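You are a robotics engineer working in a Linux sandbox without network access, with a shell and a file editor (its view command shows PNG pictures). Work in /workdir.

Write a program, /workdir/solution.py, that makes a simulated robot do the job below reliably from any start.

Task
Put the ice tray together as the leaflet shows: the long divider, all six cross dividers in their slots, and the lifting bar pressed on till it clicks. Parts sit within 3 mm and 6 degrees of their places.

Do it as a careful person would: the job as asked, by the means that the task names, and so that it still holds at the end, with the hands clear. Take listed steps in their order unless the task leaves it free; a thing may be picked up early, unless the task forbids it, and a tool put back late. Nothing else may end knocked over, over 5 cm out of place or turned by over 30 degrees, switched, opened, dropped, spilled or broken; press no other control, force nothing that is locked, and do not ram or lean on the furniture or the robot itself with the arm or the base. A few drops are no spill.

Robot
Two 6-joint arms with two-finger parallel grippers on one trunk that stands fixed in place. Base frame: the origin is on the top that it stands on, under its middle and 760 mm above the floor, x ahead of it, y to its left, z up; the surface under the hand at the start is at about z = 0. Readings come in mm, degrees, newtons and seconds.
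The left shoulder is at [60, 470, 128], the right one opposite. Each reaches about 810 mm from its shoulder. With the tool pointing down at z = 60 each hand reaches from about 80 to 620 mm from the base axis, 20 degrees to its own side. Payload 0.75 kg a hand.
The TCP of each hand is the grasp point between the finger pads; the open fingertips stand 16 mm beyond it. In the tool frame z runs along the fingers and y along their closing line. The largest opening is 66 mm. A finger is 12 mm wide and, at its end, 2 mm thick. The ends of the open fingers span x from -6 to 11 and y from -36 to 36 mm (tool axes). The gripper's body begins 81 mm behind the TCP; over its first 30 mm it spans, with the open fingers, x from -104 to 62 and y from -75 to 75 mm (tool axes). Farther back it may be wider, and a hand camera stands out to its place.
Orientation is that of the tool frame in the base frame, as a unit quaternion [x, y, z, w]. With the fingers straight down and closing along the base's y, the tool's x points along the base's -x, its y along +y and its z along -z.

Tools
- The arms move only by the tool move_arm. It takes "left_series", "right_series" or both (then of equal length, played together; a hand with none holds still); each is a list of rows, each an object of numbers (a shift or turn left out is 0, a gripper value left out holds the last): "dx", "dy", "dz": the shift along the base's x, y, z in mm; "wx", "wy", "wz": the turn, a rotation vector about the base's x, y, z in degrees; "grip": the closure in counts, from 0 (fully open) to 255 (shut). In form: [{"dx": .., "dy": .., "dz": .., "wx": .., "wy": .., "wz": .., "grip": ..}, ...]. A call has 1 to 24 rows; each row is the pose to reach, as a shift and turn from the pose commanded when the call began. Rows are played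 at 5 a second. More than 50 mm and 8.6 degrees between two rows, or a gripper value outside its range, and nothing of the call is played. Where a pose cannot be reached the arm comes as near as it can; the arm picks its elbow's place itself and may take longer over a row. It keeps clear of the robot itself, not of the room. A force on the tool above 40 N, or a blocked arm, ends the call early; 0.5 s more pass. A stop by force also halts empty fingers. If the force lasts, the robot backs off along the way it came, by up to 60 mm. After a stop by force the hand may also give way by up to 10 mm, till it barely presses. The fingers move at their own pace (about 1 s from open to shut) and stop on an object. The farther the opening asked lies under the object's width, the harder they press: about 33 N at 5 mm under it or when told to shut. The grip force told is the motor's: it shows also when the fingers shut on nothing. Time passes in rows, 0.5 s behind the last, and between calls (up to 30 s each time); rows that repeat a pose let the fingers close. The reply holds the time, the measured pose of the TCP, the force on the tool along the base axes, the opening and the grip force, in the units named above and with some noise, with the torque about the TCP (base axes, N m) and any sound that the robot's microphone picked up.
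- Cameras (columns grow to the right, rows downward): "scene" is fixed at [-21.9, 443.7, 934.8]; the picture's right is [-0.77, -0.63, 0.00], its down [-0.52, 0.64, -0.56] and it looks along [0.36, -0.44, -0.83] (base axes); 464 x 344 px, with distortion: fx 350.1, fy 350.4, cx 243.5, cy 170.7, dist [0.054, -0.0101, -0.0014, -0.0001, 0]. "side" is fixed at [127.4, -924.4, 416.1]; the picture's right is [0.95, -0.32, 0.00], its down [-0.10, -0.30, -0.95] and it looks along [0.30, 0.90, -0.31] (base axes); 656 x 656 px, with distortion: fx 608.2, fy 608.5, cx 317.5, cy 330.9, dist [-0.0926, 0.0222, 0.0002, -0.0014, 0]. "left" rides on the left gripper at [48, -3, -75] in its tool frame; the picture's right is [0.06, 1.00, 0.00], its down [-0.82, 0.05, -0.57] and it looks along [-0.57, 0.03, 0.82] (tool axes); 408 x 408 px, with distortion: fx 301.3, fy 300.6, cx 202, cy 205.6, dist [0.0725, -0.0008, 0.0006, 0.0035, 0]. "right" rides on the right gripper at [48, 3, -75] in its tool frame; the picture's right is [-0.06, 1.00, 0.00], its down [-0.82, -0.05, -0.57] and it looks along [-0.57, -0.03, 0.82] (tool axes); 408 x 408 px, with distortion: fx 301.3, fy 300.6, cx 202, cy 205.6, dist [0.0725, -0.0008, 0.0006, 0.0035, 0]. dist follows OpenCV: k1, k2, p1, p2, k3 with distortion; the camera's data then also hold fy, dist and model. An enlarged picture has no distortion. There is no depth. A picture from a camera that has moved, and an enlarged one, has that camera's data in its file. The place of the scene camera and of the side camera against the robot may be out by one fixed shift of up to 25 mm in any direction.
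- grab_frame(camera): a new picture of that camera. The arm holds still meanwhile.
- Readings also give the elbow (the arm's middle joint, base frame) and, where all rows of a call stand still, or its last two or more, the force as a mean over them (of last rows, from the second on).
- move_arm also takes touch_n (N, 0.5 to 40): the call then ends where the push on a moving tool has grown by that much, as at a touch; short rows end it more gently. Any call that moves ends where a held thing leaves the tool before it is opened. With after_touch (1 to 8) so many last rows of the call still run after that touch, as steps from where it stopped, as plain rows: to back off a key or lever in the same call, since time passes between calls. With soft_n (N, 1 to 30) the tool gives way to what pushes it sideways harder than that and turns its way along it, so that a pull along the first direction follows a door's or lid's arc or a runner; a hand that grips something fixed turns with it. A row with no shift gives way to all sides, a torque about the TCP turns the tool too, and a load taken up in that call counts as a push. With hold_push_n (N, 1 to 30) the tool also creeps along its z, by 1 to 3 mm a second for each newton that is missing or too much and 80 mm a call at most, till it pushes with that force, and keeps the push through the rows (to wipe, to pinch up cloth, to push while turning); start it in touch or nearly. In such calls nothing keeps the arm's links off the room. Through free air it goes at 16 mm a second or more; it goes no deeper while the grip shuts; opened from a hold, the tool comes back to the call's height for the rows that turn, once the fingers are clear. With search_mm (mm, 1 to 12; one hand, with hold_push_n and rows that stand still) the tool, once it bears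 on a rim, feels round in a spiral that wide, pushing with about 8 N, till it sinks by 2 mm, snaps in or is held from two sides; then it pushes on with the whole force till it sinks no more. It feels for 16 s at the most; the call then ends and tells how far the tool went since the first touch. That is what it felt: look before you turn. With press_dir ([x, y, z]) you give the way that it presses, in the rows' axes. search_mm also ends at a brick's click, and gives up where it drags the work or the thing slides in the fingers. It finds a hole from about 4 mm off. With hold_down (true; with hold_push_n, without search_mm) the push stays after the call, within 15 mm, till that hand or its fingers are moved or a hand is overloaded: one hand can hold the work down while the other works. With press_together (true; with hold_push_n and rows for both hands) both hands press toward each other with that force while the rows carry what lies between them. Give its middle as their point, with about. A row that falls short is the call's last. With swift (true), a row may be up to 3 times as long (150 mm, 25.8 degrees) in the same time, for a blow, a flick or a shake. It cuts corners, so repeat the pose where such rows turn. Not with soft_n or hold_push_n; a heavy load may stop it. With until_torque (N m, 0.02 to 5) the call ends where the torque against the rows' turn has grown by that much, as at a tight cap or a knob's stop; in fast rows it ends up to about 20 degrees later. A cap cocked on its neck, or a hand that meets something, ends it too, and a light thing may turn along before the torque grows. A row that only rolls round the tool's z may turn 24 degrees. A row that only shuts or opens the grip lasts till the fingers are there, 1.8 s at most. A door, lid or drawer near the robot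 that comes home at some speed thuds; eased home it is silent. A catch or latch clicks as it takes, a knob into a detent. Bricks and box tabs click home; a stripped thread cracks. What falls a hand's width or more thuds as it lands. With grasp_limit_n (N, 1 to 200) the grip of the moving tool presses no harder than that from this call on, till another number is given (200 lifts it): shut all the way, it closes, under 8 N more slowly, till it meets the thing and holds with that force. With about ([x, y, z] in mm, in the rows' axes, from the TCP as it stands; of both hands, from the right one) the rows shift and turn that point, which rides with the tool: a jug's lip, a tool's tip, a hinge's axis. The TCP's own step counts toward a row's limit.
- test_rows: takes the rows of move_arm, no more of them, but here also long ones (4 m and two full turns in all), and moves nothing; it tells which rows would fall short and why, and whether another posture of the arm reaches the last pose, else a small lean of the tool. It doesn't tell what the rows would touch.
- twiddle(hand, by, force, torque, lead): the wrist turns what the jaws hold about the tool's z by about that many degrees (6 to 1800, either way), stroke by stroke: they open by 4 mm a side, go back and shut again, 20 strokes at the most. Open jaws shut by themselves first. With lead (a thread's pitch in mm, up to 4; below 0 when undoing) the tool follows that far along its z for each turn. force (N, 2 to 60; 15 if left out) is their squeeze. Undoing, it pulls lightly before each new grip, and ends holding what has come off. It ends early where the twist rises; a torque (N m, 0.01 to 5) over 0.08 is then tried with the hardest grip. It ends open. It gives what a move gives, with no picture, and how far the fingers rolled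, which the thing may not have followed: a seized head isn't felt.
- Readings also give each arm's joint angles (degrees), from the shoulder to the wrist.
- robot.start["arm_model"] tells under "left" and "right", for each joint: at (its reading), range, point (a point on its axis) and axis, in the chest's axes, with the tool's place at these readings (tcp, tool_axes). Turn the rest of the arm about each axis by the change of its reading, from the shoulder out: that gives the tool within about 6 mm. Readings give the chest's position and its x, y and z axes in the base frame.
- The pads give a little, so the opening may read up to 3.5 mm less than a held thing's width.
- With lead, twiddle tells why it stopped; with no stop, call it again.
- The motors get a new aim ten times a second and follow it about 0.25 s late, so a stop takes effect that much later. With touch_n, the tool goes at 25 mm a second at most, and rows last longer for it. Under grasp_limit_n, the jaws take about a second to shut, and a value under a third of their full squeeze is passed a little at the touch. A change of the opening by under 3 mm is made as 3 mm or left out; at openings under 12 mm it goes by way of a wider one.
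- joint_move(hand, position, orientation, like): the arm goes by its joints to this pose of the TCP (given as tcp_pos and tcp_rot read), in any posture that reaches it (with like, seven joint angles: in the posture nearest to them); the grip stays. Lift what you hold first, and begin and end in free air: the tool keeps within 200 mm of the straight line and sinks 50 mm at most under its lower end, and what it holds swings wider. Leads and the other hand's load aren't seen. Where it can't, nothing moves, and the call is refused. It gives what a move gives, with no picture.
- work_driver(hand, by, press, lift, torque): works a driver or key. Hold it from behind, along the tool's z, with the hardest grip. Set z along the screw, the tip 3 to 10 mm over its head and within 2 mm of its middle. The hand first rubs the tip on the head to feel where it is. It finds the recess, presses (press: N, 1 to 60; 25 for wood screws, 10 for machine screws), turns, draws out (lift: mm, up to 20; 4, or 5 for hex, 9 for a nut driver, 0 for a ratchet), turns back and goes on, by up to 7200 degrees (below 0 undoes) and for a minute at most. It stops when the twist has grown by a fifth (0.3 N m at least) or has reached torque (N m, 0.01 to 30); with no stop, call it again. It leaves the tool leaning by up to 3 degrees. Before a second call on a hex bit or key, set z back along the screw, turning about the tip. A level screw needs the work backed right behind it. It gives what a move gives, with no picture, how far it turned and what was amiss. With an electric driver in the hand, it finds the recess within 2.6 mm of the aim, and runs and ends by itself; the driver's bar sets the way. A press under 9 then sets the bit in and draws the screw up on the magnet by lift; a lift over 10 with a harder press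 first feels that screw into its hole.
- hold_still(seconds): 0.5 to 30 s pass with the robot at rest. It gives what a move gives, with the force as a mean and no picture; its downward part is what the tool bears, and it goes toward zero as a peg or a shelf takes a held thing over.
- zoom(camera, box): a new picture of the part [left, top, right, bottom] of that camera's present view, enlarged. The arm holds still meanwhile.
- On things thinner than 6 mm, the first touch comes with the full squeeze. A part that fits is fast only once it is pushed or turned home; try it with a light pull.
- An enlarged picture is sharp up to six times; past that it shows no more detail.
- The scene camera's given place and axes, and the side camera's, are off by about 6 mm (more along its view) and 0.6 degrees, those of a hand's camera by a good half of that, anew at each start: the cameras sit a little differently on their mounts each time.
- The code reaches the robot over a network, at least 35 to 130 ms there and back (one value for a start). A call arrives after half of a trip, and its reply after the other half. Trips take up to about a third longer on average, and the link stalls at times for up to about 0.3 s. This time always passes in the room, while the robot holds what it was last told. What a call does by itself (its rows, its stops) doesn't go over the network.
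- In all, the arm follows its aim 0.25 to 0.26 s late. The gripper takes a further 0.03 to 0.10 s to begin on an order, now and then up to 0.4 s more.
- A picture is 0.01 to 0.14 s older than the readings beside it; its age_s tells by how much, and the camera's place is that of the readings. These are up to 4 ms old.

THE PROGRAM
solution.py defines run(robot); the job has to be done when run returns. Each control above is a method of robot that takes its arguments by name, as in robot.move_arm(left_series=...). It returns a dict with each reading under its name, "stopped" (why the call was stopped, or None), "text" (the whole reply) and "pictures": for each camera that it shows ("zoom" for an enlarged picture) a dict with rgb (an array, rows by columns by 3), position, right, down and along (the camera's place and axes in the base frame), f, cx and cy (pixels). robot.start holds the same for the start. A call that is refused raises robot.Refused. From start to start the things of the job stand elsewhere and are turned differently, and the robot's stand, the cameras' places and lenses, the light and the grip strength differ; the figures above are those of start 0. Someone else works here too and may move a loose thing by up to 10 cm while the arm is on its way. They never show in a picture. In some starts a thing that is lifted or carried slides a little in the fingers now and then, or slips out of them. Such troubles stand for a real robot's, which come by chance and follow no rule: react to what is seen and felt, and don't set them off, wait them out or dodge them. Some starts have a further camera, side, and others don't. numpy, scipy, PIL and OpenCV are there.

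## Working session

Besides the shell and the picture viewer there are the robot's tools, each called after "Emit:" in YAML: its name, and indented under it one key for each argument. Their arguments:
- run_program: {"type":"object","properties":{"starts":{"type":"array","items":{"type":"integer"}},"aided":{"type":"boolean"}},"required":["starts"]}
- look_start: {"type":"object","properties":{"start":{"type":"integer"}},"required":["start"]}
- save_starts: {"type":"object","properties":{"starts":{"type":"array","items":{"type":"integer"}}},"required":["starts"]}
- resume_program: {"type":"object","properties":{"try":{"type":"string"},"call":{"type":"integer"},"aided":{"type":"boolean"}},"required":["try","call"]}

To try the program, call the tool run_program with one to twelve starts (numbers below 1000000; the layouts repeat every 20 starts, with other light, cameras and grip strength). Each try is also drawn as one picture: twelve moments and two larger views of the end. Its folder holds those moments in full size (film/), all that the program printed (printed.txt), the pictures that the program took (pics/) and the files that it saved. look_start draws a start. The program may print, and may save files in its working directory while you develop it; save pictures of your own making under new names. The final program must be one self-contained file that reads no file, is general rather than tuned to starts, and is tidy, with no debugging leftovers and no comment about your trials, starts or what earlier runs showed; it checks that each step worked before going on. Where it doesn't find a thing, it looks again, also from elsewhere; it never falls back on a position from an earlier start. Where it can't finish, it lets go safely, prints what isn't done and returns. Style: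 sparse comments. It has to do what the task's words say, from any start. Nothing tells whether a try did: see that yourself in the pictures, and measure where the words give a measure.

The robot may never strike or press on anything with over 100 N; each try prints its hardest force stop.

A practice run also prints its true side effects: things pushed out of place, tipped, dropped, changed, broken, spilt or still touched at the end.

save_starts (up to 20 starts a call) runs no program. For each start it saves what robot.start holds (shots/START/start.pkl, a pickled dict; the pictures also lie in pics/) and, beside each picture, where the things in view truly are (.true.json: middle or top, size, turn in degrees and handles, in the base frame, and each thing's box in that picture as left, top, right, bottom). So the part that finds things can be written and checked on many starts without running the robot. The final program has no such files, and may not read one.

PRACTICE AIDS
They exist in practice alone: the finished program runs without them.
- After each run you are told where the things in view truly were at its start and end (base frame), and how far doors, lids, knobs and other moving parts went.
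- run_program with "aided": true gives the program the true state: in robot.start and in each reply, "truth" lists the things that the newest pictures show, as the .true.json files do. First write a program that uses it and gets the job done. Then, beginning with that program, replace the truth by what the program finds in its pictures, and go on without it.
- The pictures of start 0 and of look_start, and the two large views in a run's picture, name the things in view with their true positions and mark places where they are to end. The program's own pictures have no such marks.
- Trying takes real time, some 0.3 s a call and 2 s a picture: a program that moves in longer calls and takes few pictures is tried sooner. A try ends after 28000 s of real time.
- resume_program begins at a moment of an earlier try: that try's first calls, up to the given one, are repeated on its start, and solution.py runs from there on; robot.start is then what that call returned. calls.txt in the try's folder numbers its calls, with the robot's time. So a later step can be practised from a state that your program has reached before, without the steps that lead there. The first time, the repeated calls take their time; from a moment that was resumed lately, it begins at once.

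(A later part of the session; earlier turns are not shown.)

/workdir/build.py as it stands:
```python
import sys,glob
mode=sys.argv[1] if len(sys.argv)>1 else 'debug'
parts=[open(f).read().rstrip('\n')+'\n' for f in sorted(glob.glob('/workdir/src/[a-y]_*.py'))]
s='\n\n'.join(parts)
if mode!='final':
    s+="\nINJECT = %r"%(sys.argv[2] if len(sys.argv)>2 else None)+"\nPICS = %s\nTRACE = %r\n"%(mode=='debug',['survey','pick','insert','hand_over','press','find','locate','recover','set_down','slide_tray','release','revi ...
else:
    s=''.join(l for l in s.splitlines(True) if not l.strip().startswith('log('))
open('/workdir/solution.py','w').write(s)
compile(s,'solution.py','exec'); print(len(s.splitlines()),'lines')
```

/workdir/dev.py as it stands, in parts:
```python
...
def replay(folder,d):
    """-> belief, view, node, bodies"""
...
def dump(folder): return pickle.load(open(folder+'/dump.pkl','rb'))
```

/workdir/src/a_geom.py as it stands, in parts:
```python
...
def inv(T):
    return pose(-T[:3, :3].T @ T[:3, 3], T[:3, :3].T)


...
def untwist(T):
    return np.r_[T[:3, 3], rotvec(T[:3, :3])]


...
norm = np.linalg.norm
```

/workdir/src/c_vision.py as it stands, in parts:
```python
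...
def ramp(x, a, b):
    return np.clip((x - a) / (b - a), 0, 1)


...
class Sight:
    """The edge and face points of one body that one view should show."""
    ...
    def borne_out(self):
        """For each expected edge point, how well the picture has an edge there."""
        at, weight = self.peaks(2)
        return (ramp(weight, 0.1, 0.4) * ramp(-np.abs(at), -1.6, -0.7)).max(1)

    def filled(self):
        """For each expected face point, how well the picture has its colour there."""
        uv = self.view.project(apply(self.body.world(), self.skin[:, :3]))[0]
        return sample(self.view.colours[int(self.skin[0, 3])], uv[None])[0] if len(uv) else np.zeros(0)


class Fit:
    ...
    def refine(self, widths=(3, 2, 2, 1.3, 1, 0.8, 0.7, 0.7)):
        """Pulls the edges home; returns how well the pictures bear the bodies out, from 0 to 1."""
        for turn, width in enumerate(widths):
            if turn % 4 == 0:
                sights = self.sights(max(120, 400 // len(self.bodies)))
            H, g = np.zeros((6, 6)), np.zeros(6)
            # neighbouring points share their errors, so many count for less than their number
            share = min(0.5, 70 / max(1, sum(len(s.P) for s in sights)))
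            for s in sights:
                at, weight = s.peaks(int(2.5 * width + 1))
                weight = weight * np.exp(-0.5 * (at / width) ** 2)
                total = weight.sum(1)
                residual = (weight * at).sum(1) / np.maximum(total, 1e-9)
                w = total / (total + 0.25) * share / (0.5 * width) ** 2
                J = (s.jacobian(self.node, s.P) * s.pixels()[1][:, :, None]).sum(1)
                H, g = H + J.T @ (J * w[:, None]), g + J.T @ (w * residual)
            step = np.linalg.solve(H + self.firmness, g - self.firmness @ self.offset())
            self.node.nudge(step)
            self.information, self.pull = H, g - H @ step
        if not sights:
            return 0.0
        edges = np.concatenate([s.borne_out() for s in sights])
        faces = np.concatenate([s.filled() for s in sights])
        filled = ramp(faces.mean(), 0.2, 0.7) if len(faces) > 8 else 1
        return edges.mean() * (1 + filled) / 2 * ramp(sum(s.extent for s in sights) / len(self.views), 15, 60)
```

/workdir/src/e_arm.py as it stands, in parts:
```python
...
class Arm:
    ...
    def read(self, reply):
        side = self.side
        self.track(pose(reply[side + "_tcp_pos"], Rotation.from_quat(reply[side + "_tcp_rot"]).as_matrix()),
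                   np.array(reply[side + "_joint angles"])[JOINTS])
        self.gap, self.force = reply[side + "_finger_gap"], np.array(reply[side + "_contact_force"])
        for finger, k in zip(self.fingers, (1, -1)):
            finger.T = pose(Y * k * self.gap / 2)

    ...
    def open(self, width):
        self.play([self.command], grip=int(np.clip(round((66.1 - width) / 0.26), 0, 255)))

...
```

View /tmp/m.png

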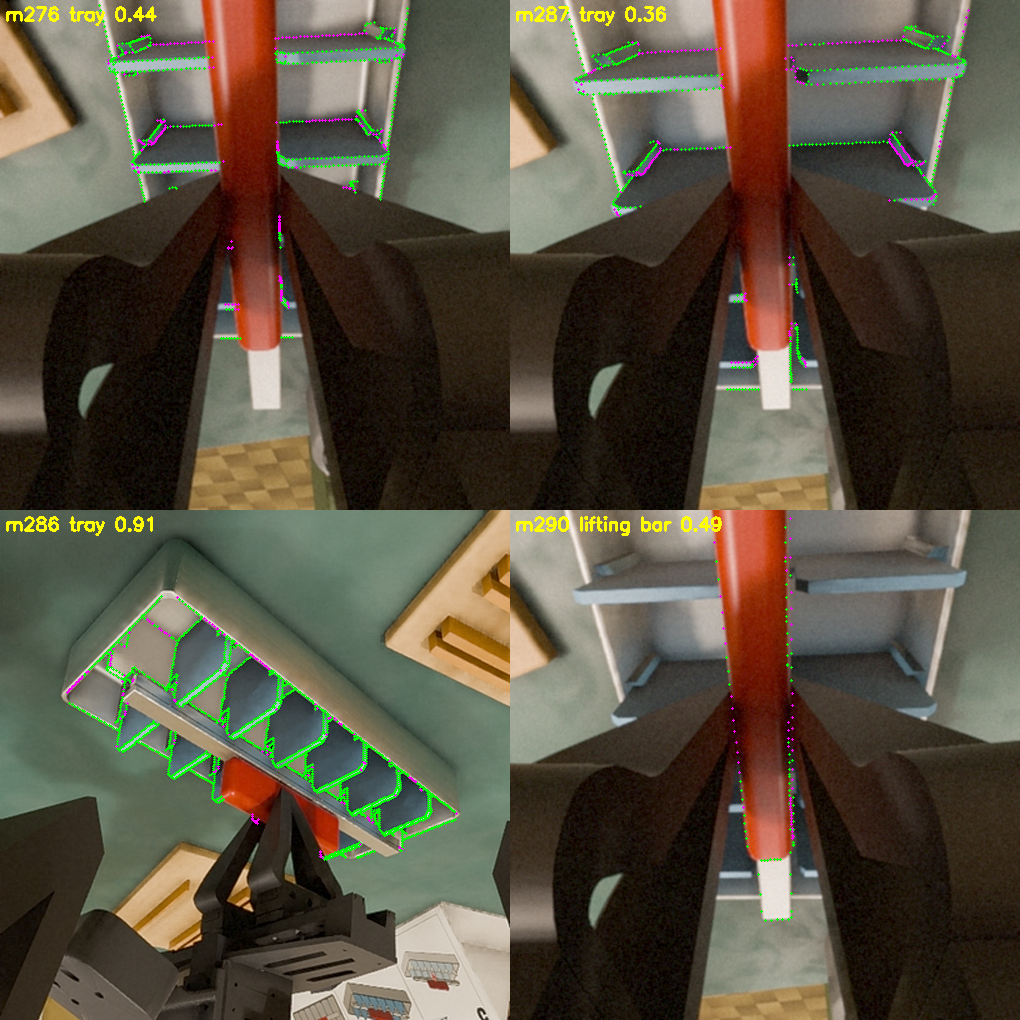

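```bash
cd /workdir && cat t6.py; grep -n "def " dev.py | head -20
```

```text
import sys
exec(open('dev.py').read())
folder='runs/'+sys.argv[1]; D={d['n']:d for d in dump(folder)}
ims=[]
for n in map(int,sys.argv[3:]):
    d=D[n]; b,view,node,bodies=replay(folder,d)
    node.T=d['found']
    im=draw(view,bodies,b.scene+[x for x in bodies if x not in b.scene],k=1.25)
    cv2.putText(im,f"m{n} {d['name']} {d['q']:.2f}",(5,20),0,0.6,(0,255,255),2); ims.append(im)
grid(ims,int(sys.argv[2]))
2:def log(*a): pass
6:    def __init__(s,n): s.start=pickle.load(open(f'/workdir/shots/{n}/start.pkl','rb'))
7:def things(n):
13:def loadpic(f):
15:def draw(view,bodies,scene=(),k=2,gamma=0.7):
23:def grid(ims,n,f='/tmp/m.png'):
29:def shape_of(kind):
32:def replay(folder,d):
42:def zoomview(folder,call,T):
44:def dump(folder): return pickle.load(open(folder+'/dump.pkl','rb'))
```

```bash
cd /workdir && sed -n 1,6p dev.py && sed -n 29,46p dev.py && cat > t14.py <<'EOF'
import sys
exec(open('dev.py').read())
import glob
rows=[]
for folder in sys.argv[1:]:
    out=[]
    for d in dump(folder):
        if d['name']!='tray' or d['q']>0.62: continue
        b,view,node,bodies=replay(folder,d)
        if len(bodies)<2: continue
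        node.T=d['found']
        scene=b.scene+[x for x in bodies if x not in b.scene]
        S=[Sight(view,x,scene,max(120,400//len(bodies))) for x in bodies]; S=[s for s in S if len(s.P)>=4]
        if not S: continue
        e=np.concatenate([s.borne_out() for s in S]).mean(); f=np.concatenate([s.filled() for s in S])
        off=untwist(inv(d['node'])@d['found'])
        out.append(f"{d['n']}:q{d['q']:.2f}/e{e:.2f}/f{f.mean() if len(f) else -1:.2f}/d{norm(off[:3]):.0f}")
    print(folder[5:],len(out),' '.join(out[:14]))
EOF
python3 t14.py runs/037_start10? runs/038_start107 runs/031_start* runs/030_start*
```

```text
import json,glob,time,pickle
def log(*a): pass
for _f in sorted(glob.glob('/workdir/src/[a-y]_*.py')): exec(compile(open(_f).read(),_f,'exec'))
np.set_printoptions(precision=1,suppress=True,linewidth=200)
class Fake:
    def __init__(s,n): s.start=pickle.load(open(f'/workdir/shots/{n}/start.pkl','rb'))
def shape_of(kind):
    if kind not in _shapes: _shapes[kind]=globals()[kind[0]+'_shape'](*kind[1])
    return _shapes[kind]
def replay(folder,d):
    """-> belief, view, node, bodies"""
    view=View(loadpic(sorted(glob.glob(folder+'/pics/*_zoom.png'),key=lambda f:int(f.split('/')[-1].split('_')[0]))[d['call']]),Node(d['camera']))
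    node=Node(d['node'],name=d['name']); b=Belief(); bodies=[]
    for kind,T,rides,own in d['scene']:
        n=Node(inv(d['node'])@T,node,shape_of(kind)) if rides else Node(T,None,shape_of(kind))
        b.scene.append(n)
        if own: bodies.append(n)
    k=b.block(node); b.covariance[k,k]=d['spread']
    return b,view,node,bodies
def zoomview(folder,call,T):
    return View(loadpic(sorted(glob.glob(folder+'/pics/*_zoom.png'),key=lambda f:int(f.split('/')[-1].split('_')[0]))[call]),Node(T))
def dump(folder): return pickle.load(open(folder+'/dump.pkl','rb'))
037_start100 16 310:q0.53/e0.82/f0.36/d1 311:q0.54/e0.82/f0.36/d1 315:q0.44/e0.75/f0.31/d1 316:q0.45/e0.75/f0.31/d1 320:q0.50/e0.79/f0.33/d1 321:q0.50/e0.78/f0.33/d1 326:q0.62/e0.74/f0.52/d1 330:q0.57/e0.69/f0.55/d1 331:q0.57/e0.70/f0.54/d1 341:q0.53/e0.65/f0.53/d2 342:q0.53/e0.66/f0.53/d3 352:q0.61/e0.80/f0.49/d2 363:q0.56/e0.79/f0.52/d5 364:q0.56/e0.79/f0.52/d5
037_start101 0 
037_start102 0 
037_start103 0 
037_start104 0 
037_start105 14 328:q0.58/e0.61/f0.66/d1 329:q0.59/e0.61/f0.66/d1 333:q0.55/e0.57/f0.67/d1 334:q0.56/e0.58/f0.68/d1 356:q0.61/e0.67/f0.66/d1 361:q0.51/e0.57/f0.61/d1 362:q0.51/e0.57/f0.60/d1 366:q0.51/e0.58/f0.61/d1 367:q0.55/e0.60/f0.62/d1 411:q0.62/e0.72/f0.59/d1 416:q0.55/e0.64/f0.58/d1 417:q0.54/e0.63/f0.58/d1 421:q0.60/e0.67/f0.62/d1 422:q0.60/e0.67/f0.62/d1
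037_start106 2 427:q0.53/e0.65/f0.52/d7 428:q0.53/e0.65/f0.52/d7
037_start107 42 272:q0.41/e0.71/f0.33/d5 273:q0.43/e0.71/f0.33/d5 278:q0.42/e0.74/f0.33/d7 279:q0.46/e0.74/f0.33/d7 283:q0.45/e0.77/f0.32/d5 284:q0.47/e0.77/f0.32/d5 288:q0.39/e0.71/f0.28/d6 289:q0.41/e0.71/f0.29/d6 293:q0.30/e0.69/f0.23/d6 294:q0.34/e0.69/f0.23/d6 299:q0.36/e0.62/f0.37/d7 300:q0.40/e0.62/f0.38/d7 305:q0.22/e0.41/f0.30/d6 306:q0.37/e0.67/f0.26/d7
037_start108 2 307:q0.61/e0.69/f0.59/d1 308:q0.60/e0.68/f0.59/d1
037_start109 0 
038_start107 40 276:q0.44/e0.70/f0.36/d5 277:q0.46/e0.70/f0.36/d5 282:q0.47/e0.78/f0.33/d6 283:q0.49/e0.78/f0.33/d6 287:q0.36/e0.75/f0.22/d5 288:q0.38/e0.75/f0.22/d5 292:q0.36/e0.74/f0.22/d5 293:q0.38/e0.74/f0.21/d5 297:q0.35/e0.74/f0.22/d6 298:q0.36/e0.74/f0.22/d6 302:q0.24/e0.48/f0.23/d5 303:q0.34/e0.74/f0.22/d8 308:q0.39/e0.74/f0.27/d8 309:q0.41/e0.74/f0.27/d8
031_start69 8 135:q0.09/e0.18/f0.23/d3 136:q0.43/e0.59/f0.57/d47 137:q0.10/e0.25/f0.41/d16 138:q0.23/e0.39/f0.43/d43 139:q0.10/e0.19/f0.27/d2 140:q0.43/e0.60/f0.56/d48 141:q0.56/e0.61/f0.63/d13 202:q0.43/e0.58/f0.58/d10
031_start74 24 111:q0.25/e0.35/f0.49/d17 112:q0.32/e0.44/f0.47/d15 113:q0.17/e0.20/f0.98/d13 114:q0.37/e0.40/f0.95/d34 115:q0.21/e0.35/f0.42/d16 116:q0.29/e0.44/f0.42/d15 207:q0.16/e0.35/f0.27/d5 208:q0.43/e0.68/f0.44/d32 209:q0.18/e0.28/f0.48/d11 210:q0.35/e0.46/f0.54/d26 211:q0.16/e0.33/f0.26/d4 212:q0.40/e0.64/f0.43/d33 213:q0.15/e0.35/f0.23/d31 214:q0.15/e0.35/f0.30/d45
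031_start75 7 143:q0.28/e0.31/f0.62/d10 178:q0.13/e0.22/f0.32/d3 179:q0.53/e0.62/f0.70/d51 180:q0.04/e0.06/f0.36/d1 181:q0.17/e0.39/f0.37/d47 182:q0.12/e0.21/f0.27/d2 183:q0.52/e0.63/f0.70/d51
031_start76 5 77:q0.37/e0.43/f0.81/d22 82:q0.62/e0.67/f-1.00/d34 311:q0.32/e0.42/f0.62/d14 313:q0.45/e0.79/f0.30/d5 314:q0.46/e0.80/f0.29/d5
030_start69 12 133:q0.07/e0.14/f0.21/d1 134:q0.32/e0.44/f0.70/d45 135:q0.02/e0.05/f0.01/d5 136:q0.34/e0.31/f0.78/d68 137:q0.06/e0.13/f0.19/d1 138:q0.31/e0.45/f0.75/d48 320:q0.13/e0.23/f0.41/d21 321:q0.30/e0.38/f0.74/d58 322:q0.07/e0.18/f0.08/d8 323:q0.20/e0.44/f0.25/d26 324:q0.14/e0.26/f0.43/d25 325:q0.29/e0.38/f0.77/d63
030_start73 2 225:q0.33/e0.34/f0.65/d0 291:q0.42/e0.52/f0.90/d12
```

```bash
cd /workdir && python3 - <<'EOF'
def edit(p,*pairs):
    s=open(p).read()
    for a,b in pairs:
        assert s.count(a)==1,(s.count(a),a)
        s=s.replace(a,b)
    open(p,'w').write(s)
edit('src/c_vision.py',('''        edges = np.concatenate([s.borne_out() for s in sights])
''','''        edges = np.concatenate([s.borne_out() for s in sights]).mean()
'''),('''        return edges.mean() * (1 + filled)''','''        if len(self.bodies) > 1:  # faces in each other's shade lose their colour
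            filled = max(filled, ramp(edges, 0.6, 0.72))
        return edges * (1 + filled)'''))
EOF
python3 build.py nopics; grep -v creep runs/037_start100/log.txt | grep -v '^\[.*\] m[0-9]' | awk '/insert cross divider 5/{f=1} f' | head -12 | cut -c1-150;  grep -v creep runs/037_start106/log.txt | grep -B22 -A8 TROUBLE | cut -c1-170
```

```text
2001 lines
[290 411.8] > insert cross divider 5
[296 419.3] error [ 2.4  1.5 56.7 -0.  -0.6  0.2] [ 1.3  0.1  0.2 -0.1  0.2 -0.1]
[300 424.0] error [ 0.8 -0.8 40.  -0.  -0.4 -0.1] [ 1.2  0.   0.5 -0.1  0.1 -0.1]
[304 432.6] error [-0.7 -0.6 17.  -0.2  3.3  0.1] [-0.1  0.  -1.2 -0.2  3.  -0.1]
[304 432.6] TROUBLE the cross divider 5 caught on its way in
[304 432.6] > withdraw
[307 446.5] > recover 
[308 446.5] > insert cross divider 5
[312 449.9] error [ 0.1  0.8 54.9 -0.   0.3  0.1] [-0.4  0.1 -1.1 -0.2  3.4 -0. ]
[316 455.0] error [ 0.1  0.6 40.3  0.1  0.1  0.2] [-0.5  0.1 -1.1 -0.1  3.5 -0. ]
[320 464.6] error [-0.5 -0.2 19.8  0.2 -0.4 -0.5] [-0.3  0.1 -1.2 -0.1  3.3  0.1]
[323 470.0] error [ 0.8  0.2 -0.5  0.  -0.4 -0. ] [-0.2  0.1 -1.4 -0.2  3.1 -0. ]
[415 663.5] m321 L rack     q=0.93 d=[ 3.7 -0.7 -0.7  0.  -0.3 -0.2] s=[3.5 3.  2.2 0.4 0.4 0.6] t=0.4
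[417 669.6] m322 L rack     q=0.95 d=[-2.1  0.6 -1.  -0.   0.2 -0.2] s=[2.6 2.6 2.  0.4 0.4 0.4] t=0.3
[419 674.8] m323 L rack     q=0.95 d=[ 1.2 -0.8  0.4 -0.1 -0.3 -0.2] s=[2.7 2.4 2.  0.4 0.4 0.4] t=0.2
[419 674.8] m324 F lifting  q=0.06 d=[ 1.2 -2.7  0.9 -0.7 -1.1  0.2] s=[ 6.  7.  7. 10.  8.  3.] t=1.3
[419 674.8] m325 F lifting  q=0.04 d=[  9.7  -6.2   9.8   6.5 -14.4  -1.7] s=[ 6.  7.  7. 10.  8.  3.] t=0.5
[419 674.8] m326 F lifting  q=0.08 d=[ 5.4 -3.7 -7.3  6.6  1.4 -1.2] s=[ 6.  7.  7. 10.  8.  3.] t=0.4
[419 674.8] m327 F lifting  q=0.06 d=[  2.3   1.6   4.2   5.9 -11.8   1.1] s=[ 6.  7.  7. 10.  8.  3.] t=0.5
[419 674.8] m328 F lifting  q=0.09 d=[ 4.8  7.8 -5.5 -5.3  1.   1.5] s=[ 6.  7.  7. 10.  8.  3.] t=0.5
[419 674.8] inspect [0.15, 0.07, 0.09, 0.07, 0.15] (array([366.2, 184.8,  21.4]), array([-2.5, -8.7, -4.3]))
[421 683.1] m329 L tray     q=0.91 d=[ 1.4  2.7 -0.5  0.4  0.1  0.3] s=[3.7 2.8 2.8 0.3 0.5 0.5] t=1.2
[423 688.8] m330 L tray     q=0.92 d=[-0.3 -0.9  0.6  0.1 -0.1  0.1] s=[3.  2.6 3.2 0.3 0.4 0.4] t=0.7
[423 688.8] m331 F lifting  q=0.06 d=[-1.5 -7.4  1.6 -3.6  0.6 -0.7] s=[ 6.  7.  7. 10.  8.  3.] t=0.8
[423 688.8] m332 F lifting  q=0.09 d=[  2.6  -8.4   8.7   9.  -14.4  -1.8] s=[ 6.  7.  7. 10.  8.  3.] t=0.6
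[423 688.8] m333 F lifting  q=0.10 d=[-0.8 -1.2  0.3 -3.   0.4  0.6] s=[ 6.  7.  7. 10.  8.  3.] t=0.6
[423 688.8] m334 F lifting  q=0.09 d=[-15.9   0.1  -4.3   1.6 -14.6  -0.4] s=[ 6.  7.  7. 10.  8.  3.] t=0.5
[423 688.8] m335 F lifting  q=0.11 d=[ 5.2  3.  -1.8 -0.9  5.3  2.3] s=[ 6.  7.  7. 10.  8.  3.] t=0.5
[423 688.8] inspect [-0.14, -0.12, 0.12, 0.14, 0.16] (array([363.3, 144.6,  24.6]), array([-9.2, -1.5, -3.6]))
[423 688.8] > pick lifting bar
[423 688.8] grasp lifting bar (-3.0, 'right', 0, False, array([ 3.2,  0. , 35. ])) (-0.0, 'right', 3, False, array([ 3.2,  0. , 35. ]))
[427 701.4] m336 R board    q=0.84 d=[ 2.2  0.6  1.  -0.  -0.1 -0.2] s=[2.8 1.8 2.1 0.3 0.5 0.5] t=0.4
[427 701.4] m337 R lifting  q=0.29 d=[-0.8  5.  -2.9  6.2  3.3  1.7] s=[2.3 2.2 2.1 3.  1.5 1. ] t=0.3
[427 701.4] m338 R lifting  Wq=0.30 d=[-1.9  3.7  8.  10.7 -2.5  2. ] s=[2.3 2.2 2.1 3.  1.5 1. ] t=0.2
[427 701.4] TROUBLE the lifting bar is not where it was
[427 701.4] > withdraw
[430 709.3] > recover 
[431 709.3] m339 L tray     q=0.96 d=[1.5 1.1 0.4 0.2 0.  0.2] s=[2.1 1.8 2.6 0.3 0.3 0.3] t=0.8
[431 709.3] > find board 
[434 715.5] m340 R board    q=0.84 d=[-2.1  0.8  1.   0.5  0.2  0.3] s=[8.5 8.3 3.2 0.5 0.6 3.1] t=0.3
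[434 715.5] > locate lifting bar
[437 717.8] m341 R board    q=0.77 d=[-0.3 -0.5 -0.2 -0.   0.2  0.1] s=[0.9 0.9 0.9 0.2 0.3 0.3] t=0.5
[439 723.2] m342 R board    q=0.70 d=[-1.1  5.   3.6 -0.2  0.8 -0.3] s=[3.  3.4 2.2 0.5 0.4 0.4] t=0.6
```

Emit:
run_program:
  starts: [107,110,111,112,113,114,115,116,117,118,119]

```text
start 107: the program ran to its end; ended at 664 s after 429 calls; force stops 0; side effects: none; picture: runs/039_start107/film.png
truly, at the start (base frame, mm): ice tray middle [341.0, -30.0, 18.0], turned -37.0 degrees; long divider middle [330.0, -294.0, 31.0], turned -90.0 degrees; cross divider middle [283.0, 320.0, 34.0], turned 4.0 degrees; cross divider middle [286.0, 282.0, 34.0], turned 4.0 degrees; cross divider middle [289.0, 244.0, 34.0], turned 4.0 degrees; cross divider middle [292.0, 206.0, 34.0], turned 4.0 degrees; cross divider middle [295.0, 169.0, 34.0], turned 4.0 degrees; cross divider middle [298.0, 131.0, 34.0], turned 4.0 degrees; lifting bar middle [270.0, -294.0, 34.0], turned -90.0 degrees; divider rack middle [290.0, 225.0, 11.0], turned -86.0 degrees; coffee mill crank middle [650.0, -14.0, 237.0], turned to 0.0 degrees (shut 0.0, open 360.0); drying board middle [300.0, -294.0, 11.0], turned -90.0 degrees; ice tray leaflet middle [634.0, -319.0, 133.0], turned -82.0 degrees; nutcracker lever middle [667.0, 412.0, 200.0], turned to 100.0 degrees (shut 0.0, open 100.0); nutcracker middle [527.0, 412.0, 29.0], turned -90.0 degrees
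truly, at the end (base frame, mm): ice tray middle [338.0, -35.0, 18.0], turned -36.0 degrees; long divider middle [339.0, -35.0, 25.0], turned -36.0 degrees; cross divider middle [270.0, 16.0, 28.0], turned 54.0 degrees; cross divider middle [297.0, -4.0, 28.0], turned 54.0 degrees; cross divider middle [325.0, -24.0, 28.0], turned -126.0 degrees; cross divider middle [353.0, -45.0, 28.0], turned -126.0 degrees; cross divider middle [379.0, -65.0, 28.0], turned -126.0 degrees; cross divider middle [407.0, -85.0, 28.0], turned -126.0 degrees; lifting bar middle [339.0, -35.0, 50.0], turned -36.0 degrees; drying board middle [302.0, -294.0, 11.0], turned -90.0 degrees; divider rack middle [290.0, 228.0, 11.0], turned -85.0 degrees; ice tray leaflet middle [634.0, -319.0, 133.0], turned -82.0 degrees; coffee mill crank middle [650.0, -14.0, 237.0], turned to 0.0 degrees (shut 0.0, open 360.0); folded white t-shirt middle [271.0, -370.0, -174.0], turned -89.0 degrees; nutcracker middle [527.0, 412.0, 29.0], turned -90.0 degrees; folded blue t-shirt middle [266.0, -376.0, -195.0], turned -91.0 degrees
truly, parts that move: coffee mill crank turns from 0 (shut) to 360 (open) degrees: 0 at the start, 0 to 0 on the way, 0 at the end; nutcracker lever turns from 0 (shut) to 100 (open) degrees: 100 at the start, 100 to 100 on the way, 100 at the end
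The ice tray is assembled.

start 110: the program ran to its end; ended at 698 s after 497 calls; force stops 0; side effects: none; picture: runs/039_start110/film.png
truly, at the start (base frame, mm): ice tray middle [350.0, -46.0, 18.0], turned -25.0 degrees; long divider middle [333.0, -359.0, 31.0], turned -90.0 degrees; cross divider middle [296.0, 336.0, 34.0], turned 1.0 degrees; cross divider middle [297.0, 298.0, 34.0], turned 1.0 degrees; cross divider middle [297.0, 260.0, 34.0], turned 1.0 degrees; cross divider middle [298.0, 222.0, 34.0], turned 1.0 degrees; cross divider middle [299.0, 184.0, 34.0], turned 1.0 degrees; cross divider middle [299.0, 146.0, 34.0], turned 1.0 degrees; lifting bar middle [306.0, -348.0, 22.0], turned -89.0 degrees; divider rack middle [298.0, 241.0, 11.0], turned -89.0 degrees; nutcracker middle [527.0, 412.0, 29.0], turned -90.0 degrees; nutcracker lever middle [667.0, 412.0, 200.0], turned to 100.0 degrees (shut 0.0, open 100.0); coffee mill crank middle [650.0, -14.0, 237.0], turned to 0.0 degrees (shut 0.0, open 360.0); drying board middle [302.0, -359.0, 11.0], turned -90.0 degrees; crisper box middle [475.0, 556.0, 86.0], turned -90.0 degrees
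truly, at the end (base frame, mm): ice tray middle [344.0, -47.0, 18.0], turned -25.0 degrees; long divider middle [343.0, -47.0, 25.0], turned 155.0 degrees; cross divider middle [420.0, -83.0, 28.0], turned 65.0 degrees; cross divider middle [390.0, -69.0, 28.0], turned 64.0 degrees; cross divider middle [359.0, -54.0, 28.0], turned -115.0 degrees; cross divider middle [328.0, -39.0, 28.0], turned -116.0 degrees; cross divider middle [298.0, -25.0, 28.0], turned -116.0 degrees; cross divider middle [267.0, -10.0, 28.0], turned -116.0 degrees; lifting bar middle [343.0, -47.0, 50.0], turned -25.0 degrees; divider rack middle [298.0, 237.0, 11.0], turned -89.0 degrees; drying board middle [302.0, -359.0, 11.0], turned -90.0 degrees; ice tray leaflet middle [619.0, -335.0, 133.0], turned -95.0 degrees; coffee mill crank middle [650.0, -14.0, 237.0], turned to 0.0 degrees (shut 0.0, open 360.0); folded white t-shirt middle [271.0, -370.0, -174.0], turned -89.0 degrees
truly, parts that move: nutcracker lever turns from 0 (shut) to 100 (open) degrees: 100 at the start, 100 to 100 on the way, 100 at the end; coffee mill crank turns from 0 (shut) to 360 (open) degrees: 0 at the start, 0 to 0 on the way, 0 at the end
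The ice tray is assembled.

start 111: the program ran to its end; ended at 708 s after 474 calls; force stops 0; side effects: none; picture: runs/039_start111/film.png
truly, at the start (base frame, mm): ice tray middle [327.0, 18.0, 18.0], turned -23.0 degrees; long divider middle [328.0, -332.0, 31.0], turned -90.0 degrees; cross divider middle [293.0, 350.0, 34.0], turned 2.0 degrees; cross divider middle [295.0, 312.0, 34.0], turned 2.0 degrees; cross divider middle [296.0, 275.0, 34.0], turned 2.0 degrees; cross divider middle [297.0, 237.0, 34.0], turned 2.0 degrees; cross divider middle [298.0, 199.0, 34.0], turned 2.0 degrees; cross divider middle [299.0, 161.0, 34.0], turned 2.0 degrees; lifting bar middle [282.0, -388.0, 28.0], turned -95.0 degrees; divider rack middle [296.0, 256.0, 11.0], turned -88.0 degrees; coffee mill crank middle [650.0, -14.0, 237.0], turned to 0.0 degrees (shut 0.0, open 360.0); drying board middle [298.0, -332.0, 11.0], turned -90.0 degrees; crisper box middle [475.0, 556.0, 86.0], turned -90.0 degrees; nutcracker lever middle [667.0, 412.0, 200.0], turned to 100.0 degrees (shut 0.0, open 100.0); nutcracker middle [527.0, 412.0, 29.0], turned -90.0 degrees; ice tray leaflet middle [648.0, -358.0, 133.0], turned -91.0 degrees
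truly, at the end (base frame, mm): ice tray middle [326.0, 10.0, 18.0], turned -23.0 degrees; long divider middle [326.0, 11.0, 25.0], turned -23.0 degrees; cross divider middle [248.0, 43.0, 28.0], turned 67.0 degrees; cross divider middle [279.0, 30.0, 28.0], turned 67.0 degrees; cross divider middle [310.0, 17.0, 28.0], turned 67.0 degrees; cross divider middle [341.0, 4.0, 28.0], turned -113.0 degrees; cross divider middle [373.0, -9.0, 28.0], turned -113.0 degrees; cross divider middle [404.0, -22.0, 28.0], turned -113.0 degrees; lifting bar middle [326.0, 11.0, 50.0], turned -23.0 degrees; divider rack middle [296.0, 257.0, 11.0], turned -88.0 degrees; drying board middle [297.0, -332.0, 11.0], turned -90.0 degrees; ice tray leaflet middle [648.0, -358.0, 133.0], turned -91.0 degrees; coffee mill crank middle [650.0, -14.0, 237.0], turned to 0.0 degrees (shut 0.0, open 360.0); crisper box middle [475.0, 556.0, 86.0], turned -90.0 degrees; nutcracker middle [527.0, 412.0, 29.0], turned -90.0 degrees
truly, parts that move: coffee mill crank turns from 0 (shut) to 360 (open) degrees: 0 at the start, 0 to 0 on the way, 0 at the end; nutcracker lever turns from 0 (shut) to 100 (open) degrees: 100 at the start, 100 to 100 on the way, 100 at the end
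The ice tray is assembled.

start 112: the program ran to its end; ended at 663 s after 460 calls; force stops 0; side effects: none; picture: runs/039_start112/film.png
truly, at the start (base frame, mm): ice tray middle [320.0, -33.0, 18.0], turned 71.0 degrees; long divider middle [338.0, -310.0, 31.0], turned -90.0 degrees; cross divider middle [296.0, 356.0, 34.0], turned 2.0 degrees; cross divider middle [297.0, 318.0, 34.0], turned 2.0 degrees; cross divider middle [298.0, 280.0, 34.0], turned 2.0 degrees; cross divider middle [299.0, 242.0, 34.0], turned 2.0 degrees; cross divider middle [300.0, 204.0, 34.0], turned 2.0 degrees; cross divider middle [300.0, 166.0, 34.0], turned 2.0 degrees; lifting bar middle [250.0, -381.0, 16.0], turned -87.0 degrees; nutcracker lever middle [667.0, 412.0, 200.0], turned to 100.0 degrees (shut 0.0, open 100.0); crisper box middle [475.0, 556.0, 86.0], turned -90.0 degrees; divider rack middle [298.0, 261.0, 11.0], turned -88.0 degrees; nutcracker middle [527.0, 412.0, 29.0], turned -90.0 degrees; drying board middle [308.0, -310.0, 11.0], turned -90.0 degrees; coffee mill crank middle [650.0, -14.0, 237.0], turned to 0.0 degrees (shut 0.0, open 360.0); ice tray leaflet middle [623.0, -285.0, 133.0], turned -94.0 degrees
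truly, at the end (base frame, mm): ice tray middle [321.0, -31.0, 18.0], turned 71.0 degrees; long divider middle [321.0, -30.0, 25.0], turned -109.0 degrees; cross divider middle [349.0, 50.0, 28.0], turned 161.0 degrees; cross divider middle [338.0, 18.0, 28.0], turned 160.0 degrees; cross divider middle [326.0, -15.0, 28.0], turned 160.0 degrees; cross divider middle [315.0, -47.0, 28.0], turned -19.0 degrees; cross divider middle [304.0, -79.0, 28.0], turned -19.0 degrees; cross divider middle [293.0, -111.0, 28.0], turned -19.0 degrees; lifting bar middle [321.0, -30.0, 50.0], turned -109.0 degrees; drying board middle [308.0, -310.0, 11.0], turned -90.0 degrees; divider rack middle [298.0, 261.0, 11.0], turned -88.0 degrees; ice tray leaflet middle [623.0, -285.0, 133.0], turned -94.0 degrees
truly, parts that move: nutcracker lever turns from 0 (shut) to 100 (open) degrees: 100 at the start, 100 to 100 on the way, 100 at the end; coffee mill crank turns from 0 (shut) to 360 (open) degrees: 0 at the start, 0 to 0 on the way, 0 at the end
The ice tray is assembled.

start 113: the program ran to its end; ended at 656 s after 455 calls; force stops 0; side effects: none; picture: runs/039_start113/film.png
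truly, at the start (base frame, mm): ice tray middle [333.0, -20.0, 18.0], turned -11.0 degrees; long divider middle [338.0, -310.0, 31.0], turned -90.0 degrees; cross divider middle [308.0, 345.0, 34.0], turned 2.0 degrees; cross divider middle [309.0, 307.0, 34.0], turned 2.0 degrees; cross divider middle [310.0, 269.0, 34.0], turned 2.0 degrees; cross divider middle [311.0, 231.0, 34.0], turned 2.0 degrees; cross divider middle [312.0, 193.0, 34.0], turned 2.0 degrees; cross divider middle [313.0, 155.0, 34.0], turned 2.0 degrees; lifting bar middle [377.0, -364.0, 13.0], turned 90.0 degrees; divider rack middle [310.0, 250.0, 11.0], turned -88.0 degrees; coffee mill crank middle [650.0, -14.0, 237.0], turned to 0.0 degrees (shut 0.0, open 360.0); drying board middle [308.0, -310.0, 11.0], turned -90.0 degrees; ice tray leaflet middle [628.0, -355.0, 133.0], turned -84.0 degrees; nutcracker middle [527.0, 412.0, 29.0], turned -90.0 degrees; nutcracker lever middle [667.0, 412.0, 200.0], turned to 100.0 degrees (shut 0.0, open 100.0)
truly, at the end (base frame, mm): ice tray middle [337.0, -22.0, 18.0], turned -11.0 degrees; long divider middle [337.0, -22.0, 25.0], turned 169.0 degrees; cross divider middle [421.0, -38.0, 28.0], turned 79.0 degrees; cross divider middle [387.0, -32.0, 28.0], turned 79.0 degrees; cross divider middle [354.0, -25.0, 28.0], turned -101.0 degrees; cross divider middle [320.0, -18.0, 28.0], turned -101.0 degrees; cross divider middle [287.0, -12.0, 28.0], turned -101.0 degrees; cross divider middle [254.0, -5.0, 28.0], turned -101.0 degrees; lifting bar middle [337.0, -22.0, 50.0], turned 169.0 degrees; divider rack middle [310.0, 251.0, 11.0], turned -88.0 degrees; drying board middle [307.0, -310.0, 11.0], turned -90.0 degrees
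truly, parts that move: coffee mill crank turns from 0 (shut) to 360 (open) degrees: 0 at the start, 0 to 0 on the way, 0 at the end; nutcracker lever turns from 0 (shut) to 100 (open) degrees: 100 at the start, 100 to 100 on the way, 100 at the end
The ice tray is assembled.

start 114: the program ran to its end; ended at 677 s after 479 calls; force stops 0; side effects: none; picture: runs/039_start114/film.png
truly, at the start (base frame, mm): ice tray middle [334.0, 9.0, 18.0], turned 157.0 degrees; long divider middle [338.0, -310.0, 31.0], turned -90.0 degrees; cross divider middle [298.0, 339.0, 34.0], turned 2.0 degrees; cross divider middle [300.0, 301.0, 34.0], turned 2.0 degrees; cross divider middle [302.0, 263.0, 34.0], turned 2.0 degrees; cross divider middle [303.0, 225.0, 34.0], turned 2.0 degrees; cross divider middle [305.0, 187.0, 34.0], turned 2.0 degrees; cross divider middle [306.0, 149.0, 34.0], turned 2.0 degrees; lifting bar middle [263.0, -359.0, 28.0], turned 102.0 degrees; divider rack middle [302.0, 244.0, 11.0], turned -88.0 degrees; coffee mill crank middle [650.0, -14.0, 237.0], turned to 0.0 degrees (shut 0.0, open 360.0); drying board middle [308.0, -310.0, 11.0], turned -90.0 degrees; nutcracker middle [527.0, 412.0, 29.0], turned -90.0 degrees; nutcracker lever middle [667.0, 412.0, 200.0], turned to 100.0 degrees (shut 0.0, open 100.0); crisper box middle [475.0, 556.0, 86.0], turned -90.0 degrees; ice tray leaflet middle [630.0, -336.0, 133.0], turned -83.0 degrees
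truly, at the end (base frame, mm): ice tray middle [336.0, 7.0, 18.0], turned 157.0 degrees; long divider middle [336.0, 7.0, 25.0], turned -23.0 degrees; cross divider middle [258.0, 41.0, 28.0], turned 66.0 degrees; cross divider middle [289.0, 27.0, 28.0], turned 67.0 degrees; cross divider middle [321.0, 14.0, 28.0], turned -113.0 degrees; cross divider middle [352.0, 0.0, 28.0], turned -113.0 degrees; cross divider middle [383.0, -13.0, 28.0], turned -113.0 degrees; cross divider middle [414.0, -27.0, 28.0], turned -113.0 degrees; lifting bar middle [336.0, 7.0, 50.0], turned 157.0 degrees; divider rack middle [303.0, 241.0, 11.0], turned -88.0 degrees; drying board middle [308.0, -310.0, 11.0], turned -90.0 degrees; ice tray leaflet middle [630.0, -336.0, 133.0], turned -83.0 degrees; coffee mill crank middle [650.0, -14.0, 237.0], turned to 0.0 degrees (shut 0.0, open 360.0); nutcracker middle [527.0, 412.0, 29.0], turned -90.0 degrees; crisper box middle [475.0, 556.0, 86.0], turned -90.0 degrees
truly, parts that move: coffee mill crank turns from 0 (shut) to 360 (open) degrees: 0 at the start, 0 to 0 on the way, 0 at the end; nutcracker lever turns from 0 (shut) to 100 (open) degrees: 100 at the start, 100 to 100 on the way, 100 at the end
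The ice tray is assembled.

start 115: the program ran to its end; ended at 915 s after 555 calls; force stops 0; side effects: none; picture: runs/039_start115/film.png
truly, at the start (base frame, mm): ice tray middle [333.0, -2.0, 18.0], turned -25.0 degrees; long divider middle [335.0, -314.0, 31.0], turned -91.0 degrees; cross divider middle [306.0, 340.0, 34.0], turned 3.0 degrees; cross divider middle [309.0, 302.0, 34.0], turned 3.0 degrees; cross divider middle [311.0, 264.0, 34.0], turned 3.0 degrees; cross divider middle [313.0, 226.0, 34.0], turned 3.0 degrees; cross divider middle [315.0, 188.0, 34.0], turned 3.0 degrees; cross divider middle [317.0, 150.0, 34.0], turned 3.0 degrees; lifting bar middle [275.0, -314.0, 34.0], turned -91.0 degrees; divider rack middle [312.0, 245.0, 11.0], turned -87.0 degrees; coffee mill crank middle [650.0, -14.0, 237.0], turned to 0.0 degrees (shut 0.0, open 360.0); nutcracker lever middle [667.0, 412.0, 200.0], turned to 100.0 degrees (shut 0.0, open 100.0); drying board middle [305.0, -314.0, 11.0], turned -91.0 degrees; nutcracker middle [527.0, 412.0, 29.0], turned -90.0 degrees; crisper box middle [475.0, 556.0, 86.0], turned -90.0 degrees
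truly, at the end (base frame, mm): ice tray middle [330.0, -4.0, 18.0], turned -26.0 degrees; long divider middle [330.0, -4.0, 25.0], turned 154.0 degrees; cross divider middle [407.0, -41.0, 28.0], turned 64.0 degrees; cross divider middle [376.0, -26.0, 28.0], turned 64.0 degrees; cross divider middle [346.0, -12.0, 28.0], turned -116.0 degrees; cross divider middle [315.0, 4.0, 28.0], turned -116.0 degrees; cross divider middle [284.0, 18.0, 28.0], turned -116.0 degrees; cross divider middle [253.0, 33.0, 28.0], turned -116.0 degrees; lifting bar middle [330.0, -4.0, 50.0], turned 154.0 degrees; divider rack middle [312.0, 243.0, 11.0], turned -87.0 degrees; drying board middle [306.0, -314.0, 11.0], turned -91.0 degrees; ice tray leaflet middle [621.0, -332.0, 133.0], turned -79.0 degrees; coffee mill crank middle [650.0, -14.0, 237.0], turned to 0.0 degrees (shut 0.0, open 360.0); nutcracker middle [527.0, 412.0, 29.0], turned -90.0 degrees; crisper box middle [475.0, 556.0, 86.0], turned -90.0 degrees
truly, parts that move: coffee mill crank turns from 0 (shut) to 360 (open) degrees: 0 at the start, 0 to 0 on the way, 0 at the end; nutcracker lever turns from 0 (shut) to 100 (open) degrees: 100 at the start, 100 to 100 on the way, 100 at the end
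Trying again: the right hand did not get the grip it meant.
The ice tray is assembled.

start 116: the program ran to its end; ended at 780 s after 485 calls; force stops 0; side effects: none; picture: runs/039_start116/film.png
truly, at the start (base frame, mm): ice tray middle [337.0, -15.0, 18.0], turned 173.0 degrees; long divider middle [329.0, -288.0, 31.0], turned -94.0 degrees; cross divider middle [310.0, 352.0, 34.0], turned 2.0 degrees; cross divider middle [311.0, 314.0, 34.0], turned 2.0 degrees; cross divider middle [313.0, 276.0, 34.0], turned 2.0 degrees; cross divider middle [314.0, 238.0, 34.0], turned 2.0 degrees; cross divider middle [315.0, 200.0, 34.0], turned 2.0 degrees; cross divider middle [317.0, 162.0, 34.0], turned 2.0 degrees; lifting bar middle [300.0, -300.0, 16.0], turned -94.0 degrees; divider rack middle [313.0, 257.0, 11.0], turned -88.0 degrees; drying board middle [299.0, -286.0, 11.0], turned -94.0 degrees; coffee mill crank middle [650.0, -14.0, 237.0], turned to 0.0 degrees (shut 0.0, open 360.0); nutcracker middle [527.0, 412.0, 29.0], turned -90.0 degrees; nutcracker lever middle [667.0, 412.0, 200.0], turned to 100.0 degrees (shut 0.0, open 100.0); crisper box middle [475.0, 556.0, 86.0], turned -90.0 degrees; ice tray leaflet middle [623.0, -322.0, 133.0], turned -87.0 degrees
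truly, at the end (base frame, mm): ice tray middle [341.0, -17.0, 18.0], turned 172.0 degrees; long divider middle [341.0, -18.0, 25.0], turned -8.0 degrees; cross divider middle [425.0, -29.0, 28.0], turned 82.0 degrees; cross divider middle [392.0, -24.0, 28.0], turned 82.0 degrees; cross divider middle [358.0, -20.0, 28.0], turned -98.0 degrees; cross divider middle [325.0, -15.0, 28.0], turned -98.0 degrees; cross divider middle [291.0, -11.0, 28.0], turned -98.0 degrees; cross divider middle [257.0, -6.0, 28.0], turned -98.0 degrees; lifting bar middle [342.0, -18.0, 50.0], turned 172.0 degrees; divider rack middle [313.0, 259.0, 11.0], turned -88.0 degrees; drying board middle [299.0, -286.0, 11.0], turned -94.0 degrees
truly, parts that move: coffee mill crank turns from 0 (shut) to 360 (open) degrees: 0 at the start, 0 to 0 on the way, 0 at the end; nutcracker lever turns from 0 (shut) to 100 (open) degrees: 100 at the start, 100 to 100 on the way, 100 at the end
Trying again: the lifting bar sits badly in the hand.
The ice tray is assembled.

start 117: the program ran to its end; ended at 820 s after 520 calls; force stops 0; side effects: none; picture: runs/039_start117/film.png
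truly, at the start (base frame, mm): ice tray middle [341.0, -11.0, 18.0], turned 87.0 degrees; long divider middle [329.0, -310.0, 31.0], turned -88.0 degrees; cross divider middle [308.0, 355.0, 34.0], turned 0.0 degrees; cross divider middle [308.0, 317.0, 34.0], turned 0.0 degrees; cross divider middle [308.0, 279.0, 34.0], turned 0.0 degrees; cross divider middle [308.0, 241.0, 34.0], turned 0.0 degrees; cross divider middle [308.0, 203.0, 34.0], turned 0.0 degrees; cross divider middle [308.0, 165.0, 34.0], turned 0.0 degrees; lifting bar middle [269.0, -312.0, 34.0], turned -88.0 degrees; divider rack middle [308.0, 260.0, 11.0], turned -90.0 degrees; coffee mill crank middle [650.0, -14.0, 237.0], turned to 0.0 degrees (shut 0.0, open 360.0); drying board middle [299.0, -311.0, 11.0], turned -88.0 degrees; ice tray leaflet middle [624.0, -281.0, 133.0], turned -98.0 degrees; nutcracker lever middle [667.0, 412.0, 200.0], turned to 100.0 degrees (shut 0.0, open 100.0); crisper box middle [475.0, 556.0, 86.0], turned -90.0 degrees; nutcracker middle [527.0, 412.0, 29.0], turned -90.0 degrees
truly, at the end (base frame, mm): ice tray middle [342.0, -11.0, 18.0], turned 87.0 degrees; long divider middle [342.0, -12.0, 25.0], turned -93.0 degrees; cross divider middle [346.0, 73.0, 28.0], turned 177.0 degrees; cross divider middle [345.0, 40.0, 28.0], turned 177.0 degrees; cross divider middle [343.0, 5.0, 28.0], turned 177.0 degrees; cross divider middle [341.0, -28.0, 28.0], turned -3.0 degrees; cross divider middle [340.0, -63.0, 28.0], turned -3.0 degrees; cross divider middle [338.0, -96.0, 28.0], turned 177.0 degrees; lifting bar middle [342.0, -12.0, 50.0], turned -93.0 degrees; divider rack middle [308.0, 264.0, 11.0], turned -90.0 degrees; drying board middle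 [297.0, -311.0, 11.0], turned -88.0 degrees
truly, parts that move: coffee mill crank turns from 0 (shut) to 360 (open) degrees: 0 at the start, 0 to 0 on the way, 0 at the end; nutcracker lever turns from 0 (shut) to 100 (open) degrees: 100 at the start, 100 to 100 on the way, 100 at the end
Trying again: the rack is not where it was.
The ice tray is assembled.

start 118: the program ran to its end; ended at 663 s after 479 calls; force stops 0; side effects: none; picture: runs/039_start118/film.png
truly, at the start (base frame, mm): ice tray middle [316.0, 0.0, 18.0], turned -90.0 degrees; long divider middle [331.0, -293.0, 31.0], turned -90.0 degrees; cross divider middle [308.0, 355.0, 34.0], turned 0.0 degrees; cross divider middle [308.0, 317.0, 34.0], turned 0.0 degrees; cross divider middle [308.0, 279.0, 34.0], turned 0.0 degrees; cross divider middle [308.0, 241.0, 34.0], turned 0.0 degrees; cross divider middle [308.0, 203.0, 34.0], turned 0.0 degrees; cross divider middle [308.0, 165.0, 34.0], turned 0.0 degrees; lifting bar middle [224.0, -285.0, 12.0], turned -95.0 degrees; divider rack middle [308.0, 260.0, 11.0], turned -90.0 degrees; drying board middle [301.0, -293.0, 11.0], turned -90.0 degrees; coffee mill crank middle [650.0, -14.0, 237.0], turned to 0.0 degrees (shut 0.0, open 360.0); nutcracker lever middle [667.0, 412.0, 200.0], turned to 100.0 degrees (shut 0.0, open 100.0); nutcracker middle [527.0, 412.0, 29.0], turned -90.0 degrees; crisper box middle [475.0, 556.0, 86.0], turned -90.0 degrees
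truly, at the end (base frame, mm): ice tray middle [302.0, 2.0, 18.0], turned -90.0 degrees; long divider middle [302.0, 1.0, 25.0], turned -90.0 degrees; cross divider middle [302.0, 87.0, 28.0], turned -180.0 degrees; cross divider middle [302.0, 53.0, 28.0], turned -180.0 degrees; cross divider middle [302.0, 19.0, 28.0], turned 0.0 degrees; cross divider middle [302.0, -15.0, 28.0], turned 0.0 degrees; cross divider middle [302.0, -49.0, 28.0], turned 0.0 degrees; cross divider middle [302.0, -83.0, 28.0], turned 0.0 degrees; lifting bar middle [302.0, 1.0, 50.0], turned -90.0 degrees; divider rack middle [308.0, 264.0, 11.0], turned -90.0 degrees; drying board middle [301.0, -293.0, 11.0], turned -90.0 degrees
truly, parts that move: coffee mill crank turns from 0 (shut) to 360 (open) degrees: 0 at the start, 0 to 0 on the way, 0 at the end; nutcracker lever turns from 0 (shut) to 100 (open) degrees: 100 at the start, 100 to 100 on the way, 100 at the end
The ice tray is assembled.

start 119: the program ran to its end; ended at 875 s after 577 calls; force stops 0; side effects: none; picture: runs/039_start119/film.png
truly, at the start (base frame, mm): ice tray middle [291.0, -47.0, 18.0], turned 17.0 degrees; long divider middle [288.0, -310.0, 31.0], turned -90.0 degrees; cross divider middle [236.0, 325.0, 34.0], turned 7.0 degrees; cross divider middle [241.0, 287.0, 34.0], turned 7.0 degrees; cross divider middle [245.0, 249.0, 34.0], turned 7.0 degrees; cross divider middle [250.0, 212.0, 34.0], turned 7.0 degrees; cross divider middle [254.0, 174.0, 34.0], turned 7.0 degrees; cross divider middle [259.0, 136.0, 34.0], turned 7.0 degrees; lifting bar middle [188.0, -371.0, 12.0], turned -90.0 degrees; divider rack middle [247.0, 230.0, 11.0], turned -83.0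 degrees; coffee mill crank middle [600.0, -14.0, 237.0], turned to 0.0 degrees (shut 0.0, open 360.0); drying board middle [258.0, -310.0, 11.0], turned -90.0 degrees; nutcracker lever middle [617.0, 412.0, 200.0], turned to 100.0 degrees (shut 0.0, open 100.0); nutcracker middle [477.0, 412.0, 29.0], turned -90.0 degrees; ice tray leaflet middle [583.0, -310.0, 133.0], turned -82.0 degrees
truly, at the end (base frame, mm): ice tray middle [292.0, -45.0, 18.0], turned 18.0 degrees; long divider middle [292.0, -46.0, 25.0], turned -162.0 degrees; cross divider middle [340.0, -30.0, 28.0], turned 108.0 degrees; cross divider middle [373.0, -20.0, 28.0], turned 107.0 degrees; cross divider middle [308.0, -41.0, 28.0], turned 108.0 degrees; cross divider middle [276.0, -51.0, 28.0], turned -72.0 degrees; cross divider middle [243.0, -61.0, 28.0], turned -73.0 degrees; cross divider middle [211.0, -71.0, 28.0], turned -72.0 degrees; lifting bar middle [292.0, -46.0, 50.0], turned -162.0 degrees; drying board middle [258.0, -310.0, 11.0], turned -90.0 degrees; divider rack middle [247.0, 234.0, 11.0], turned -83.0 degrees; ice tray leaflet middle [583.0, -310.0, 133.0], turned -82.0 degrees
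truly, parts that move: coffee mill crank turns from 0 (shut) to 360 (open) degrees: 0 at the start, 0 to 0 on the way, 0 at the end; nutcracker lever turns from 0 (shut) to 100 (open) degrees: 100 at the start, 100 to 100 on the way, 100 at the end
Trying again: the part slipped out of the left hand.
Trying again: the part slipped out of the left hand.
The ice tray is assembled.
```

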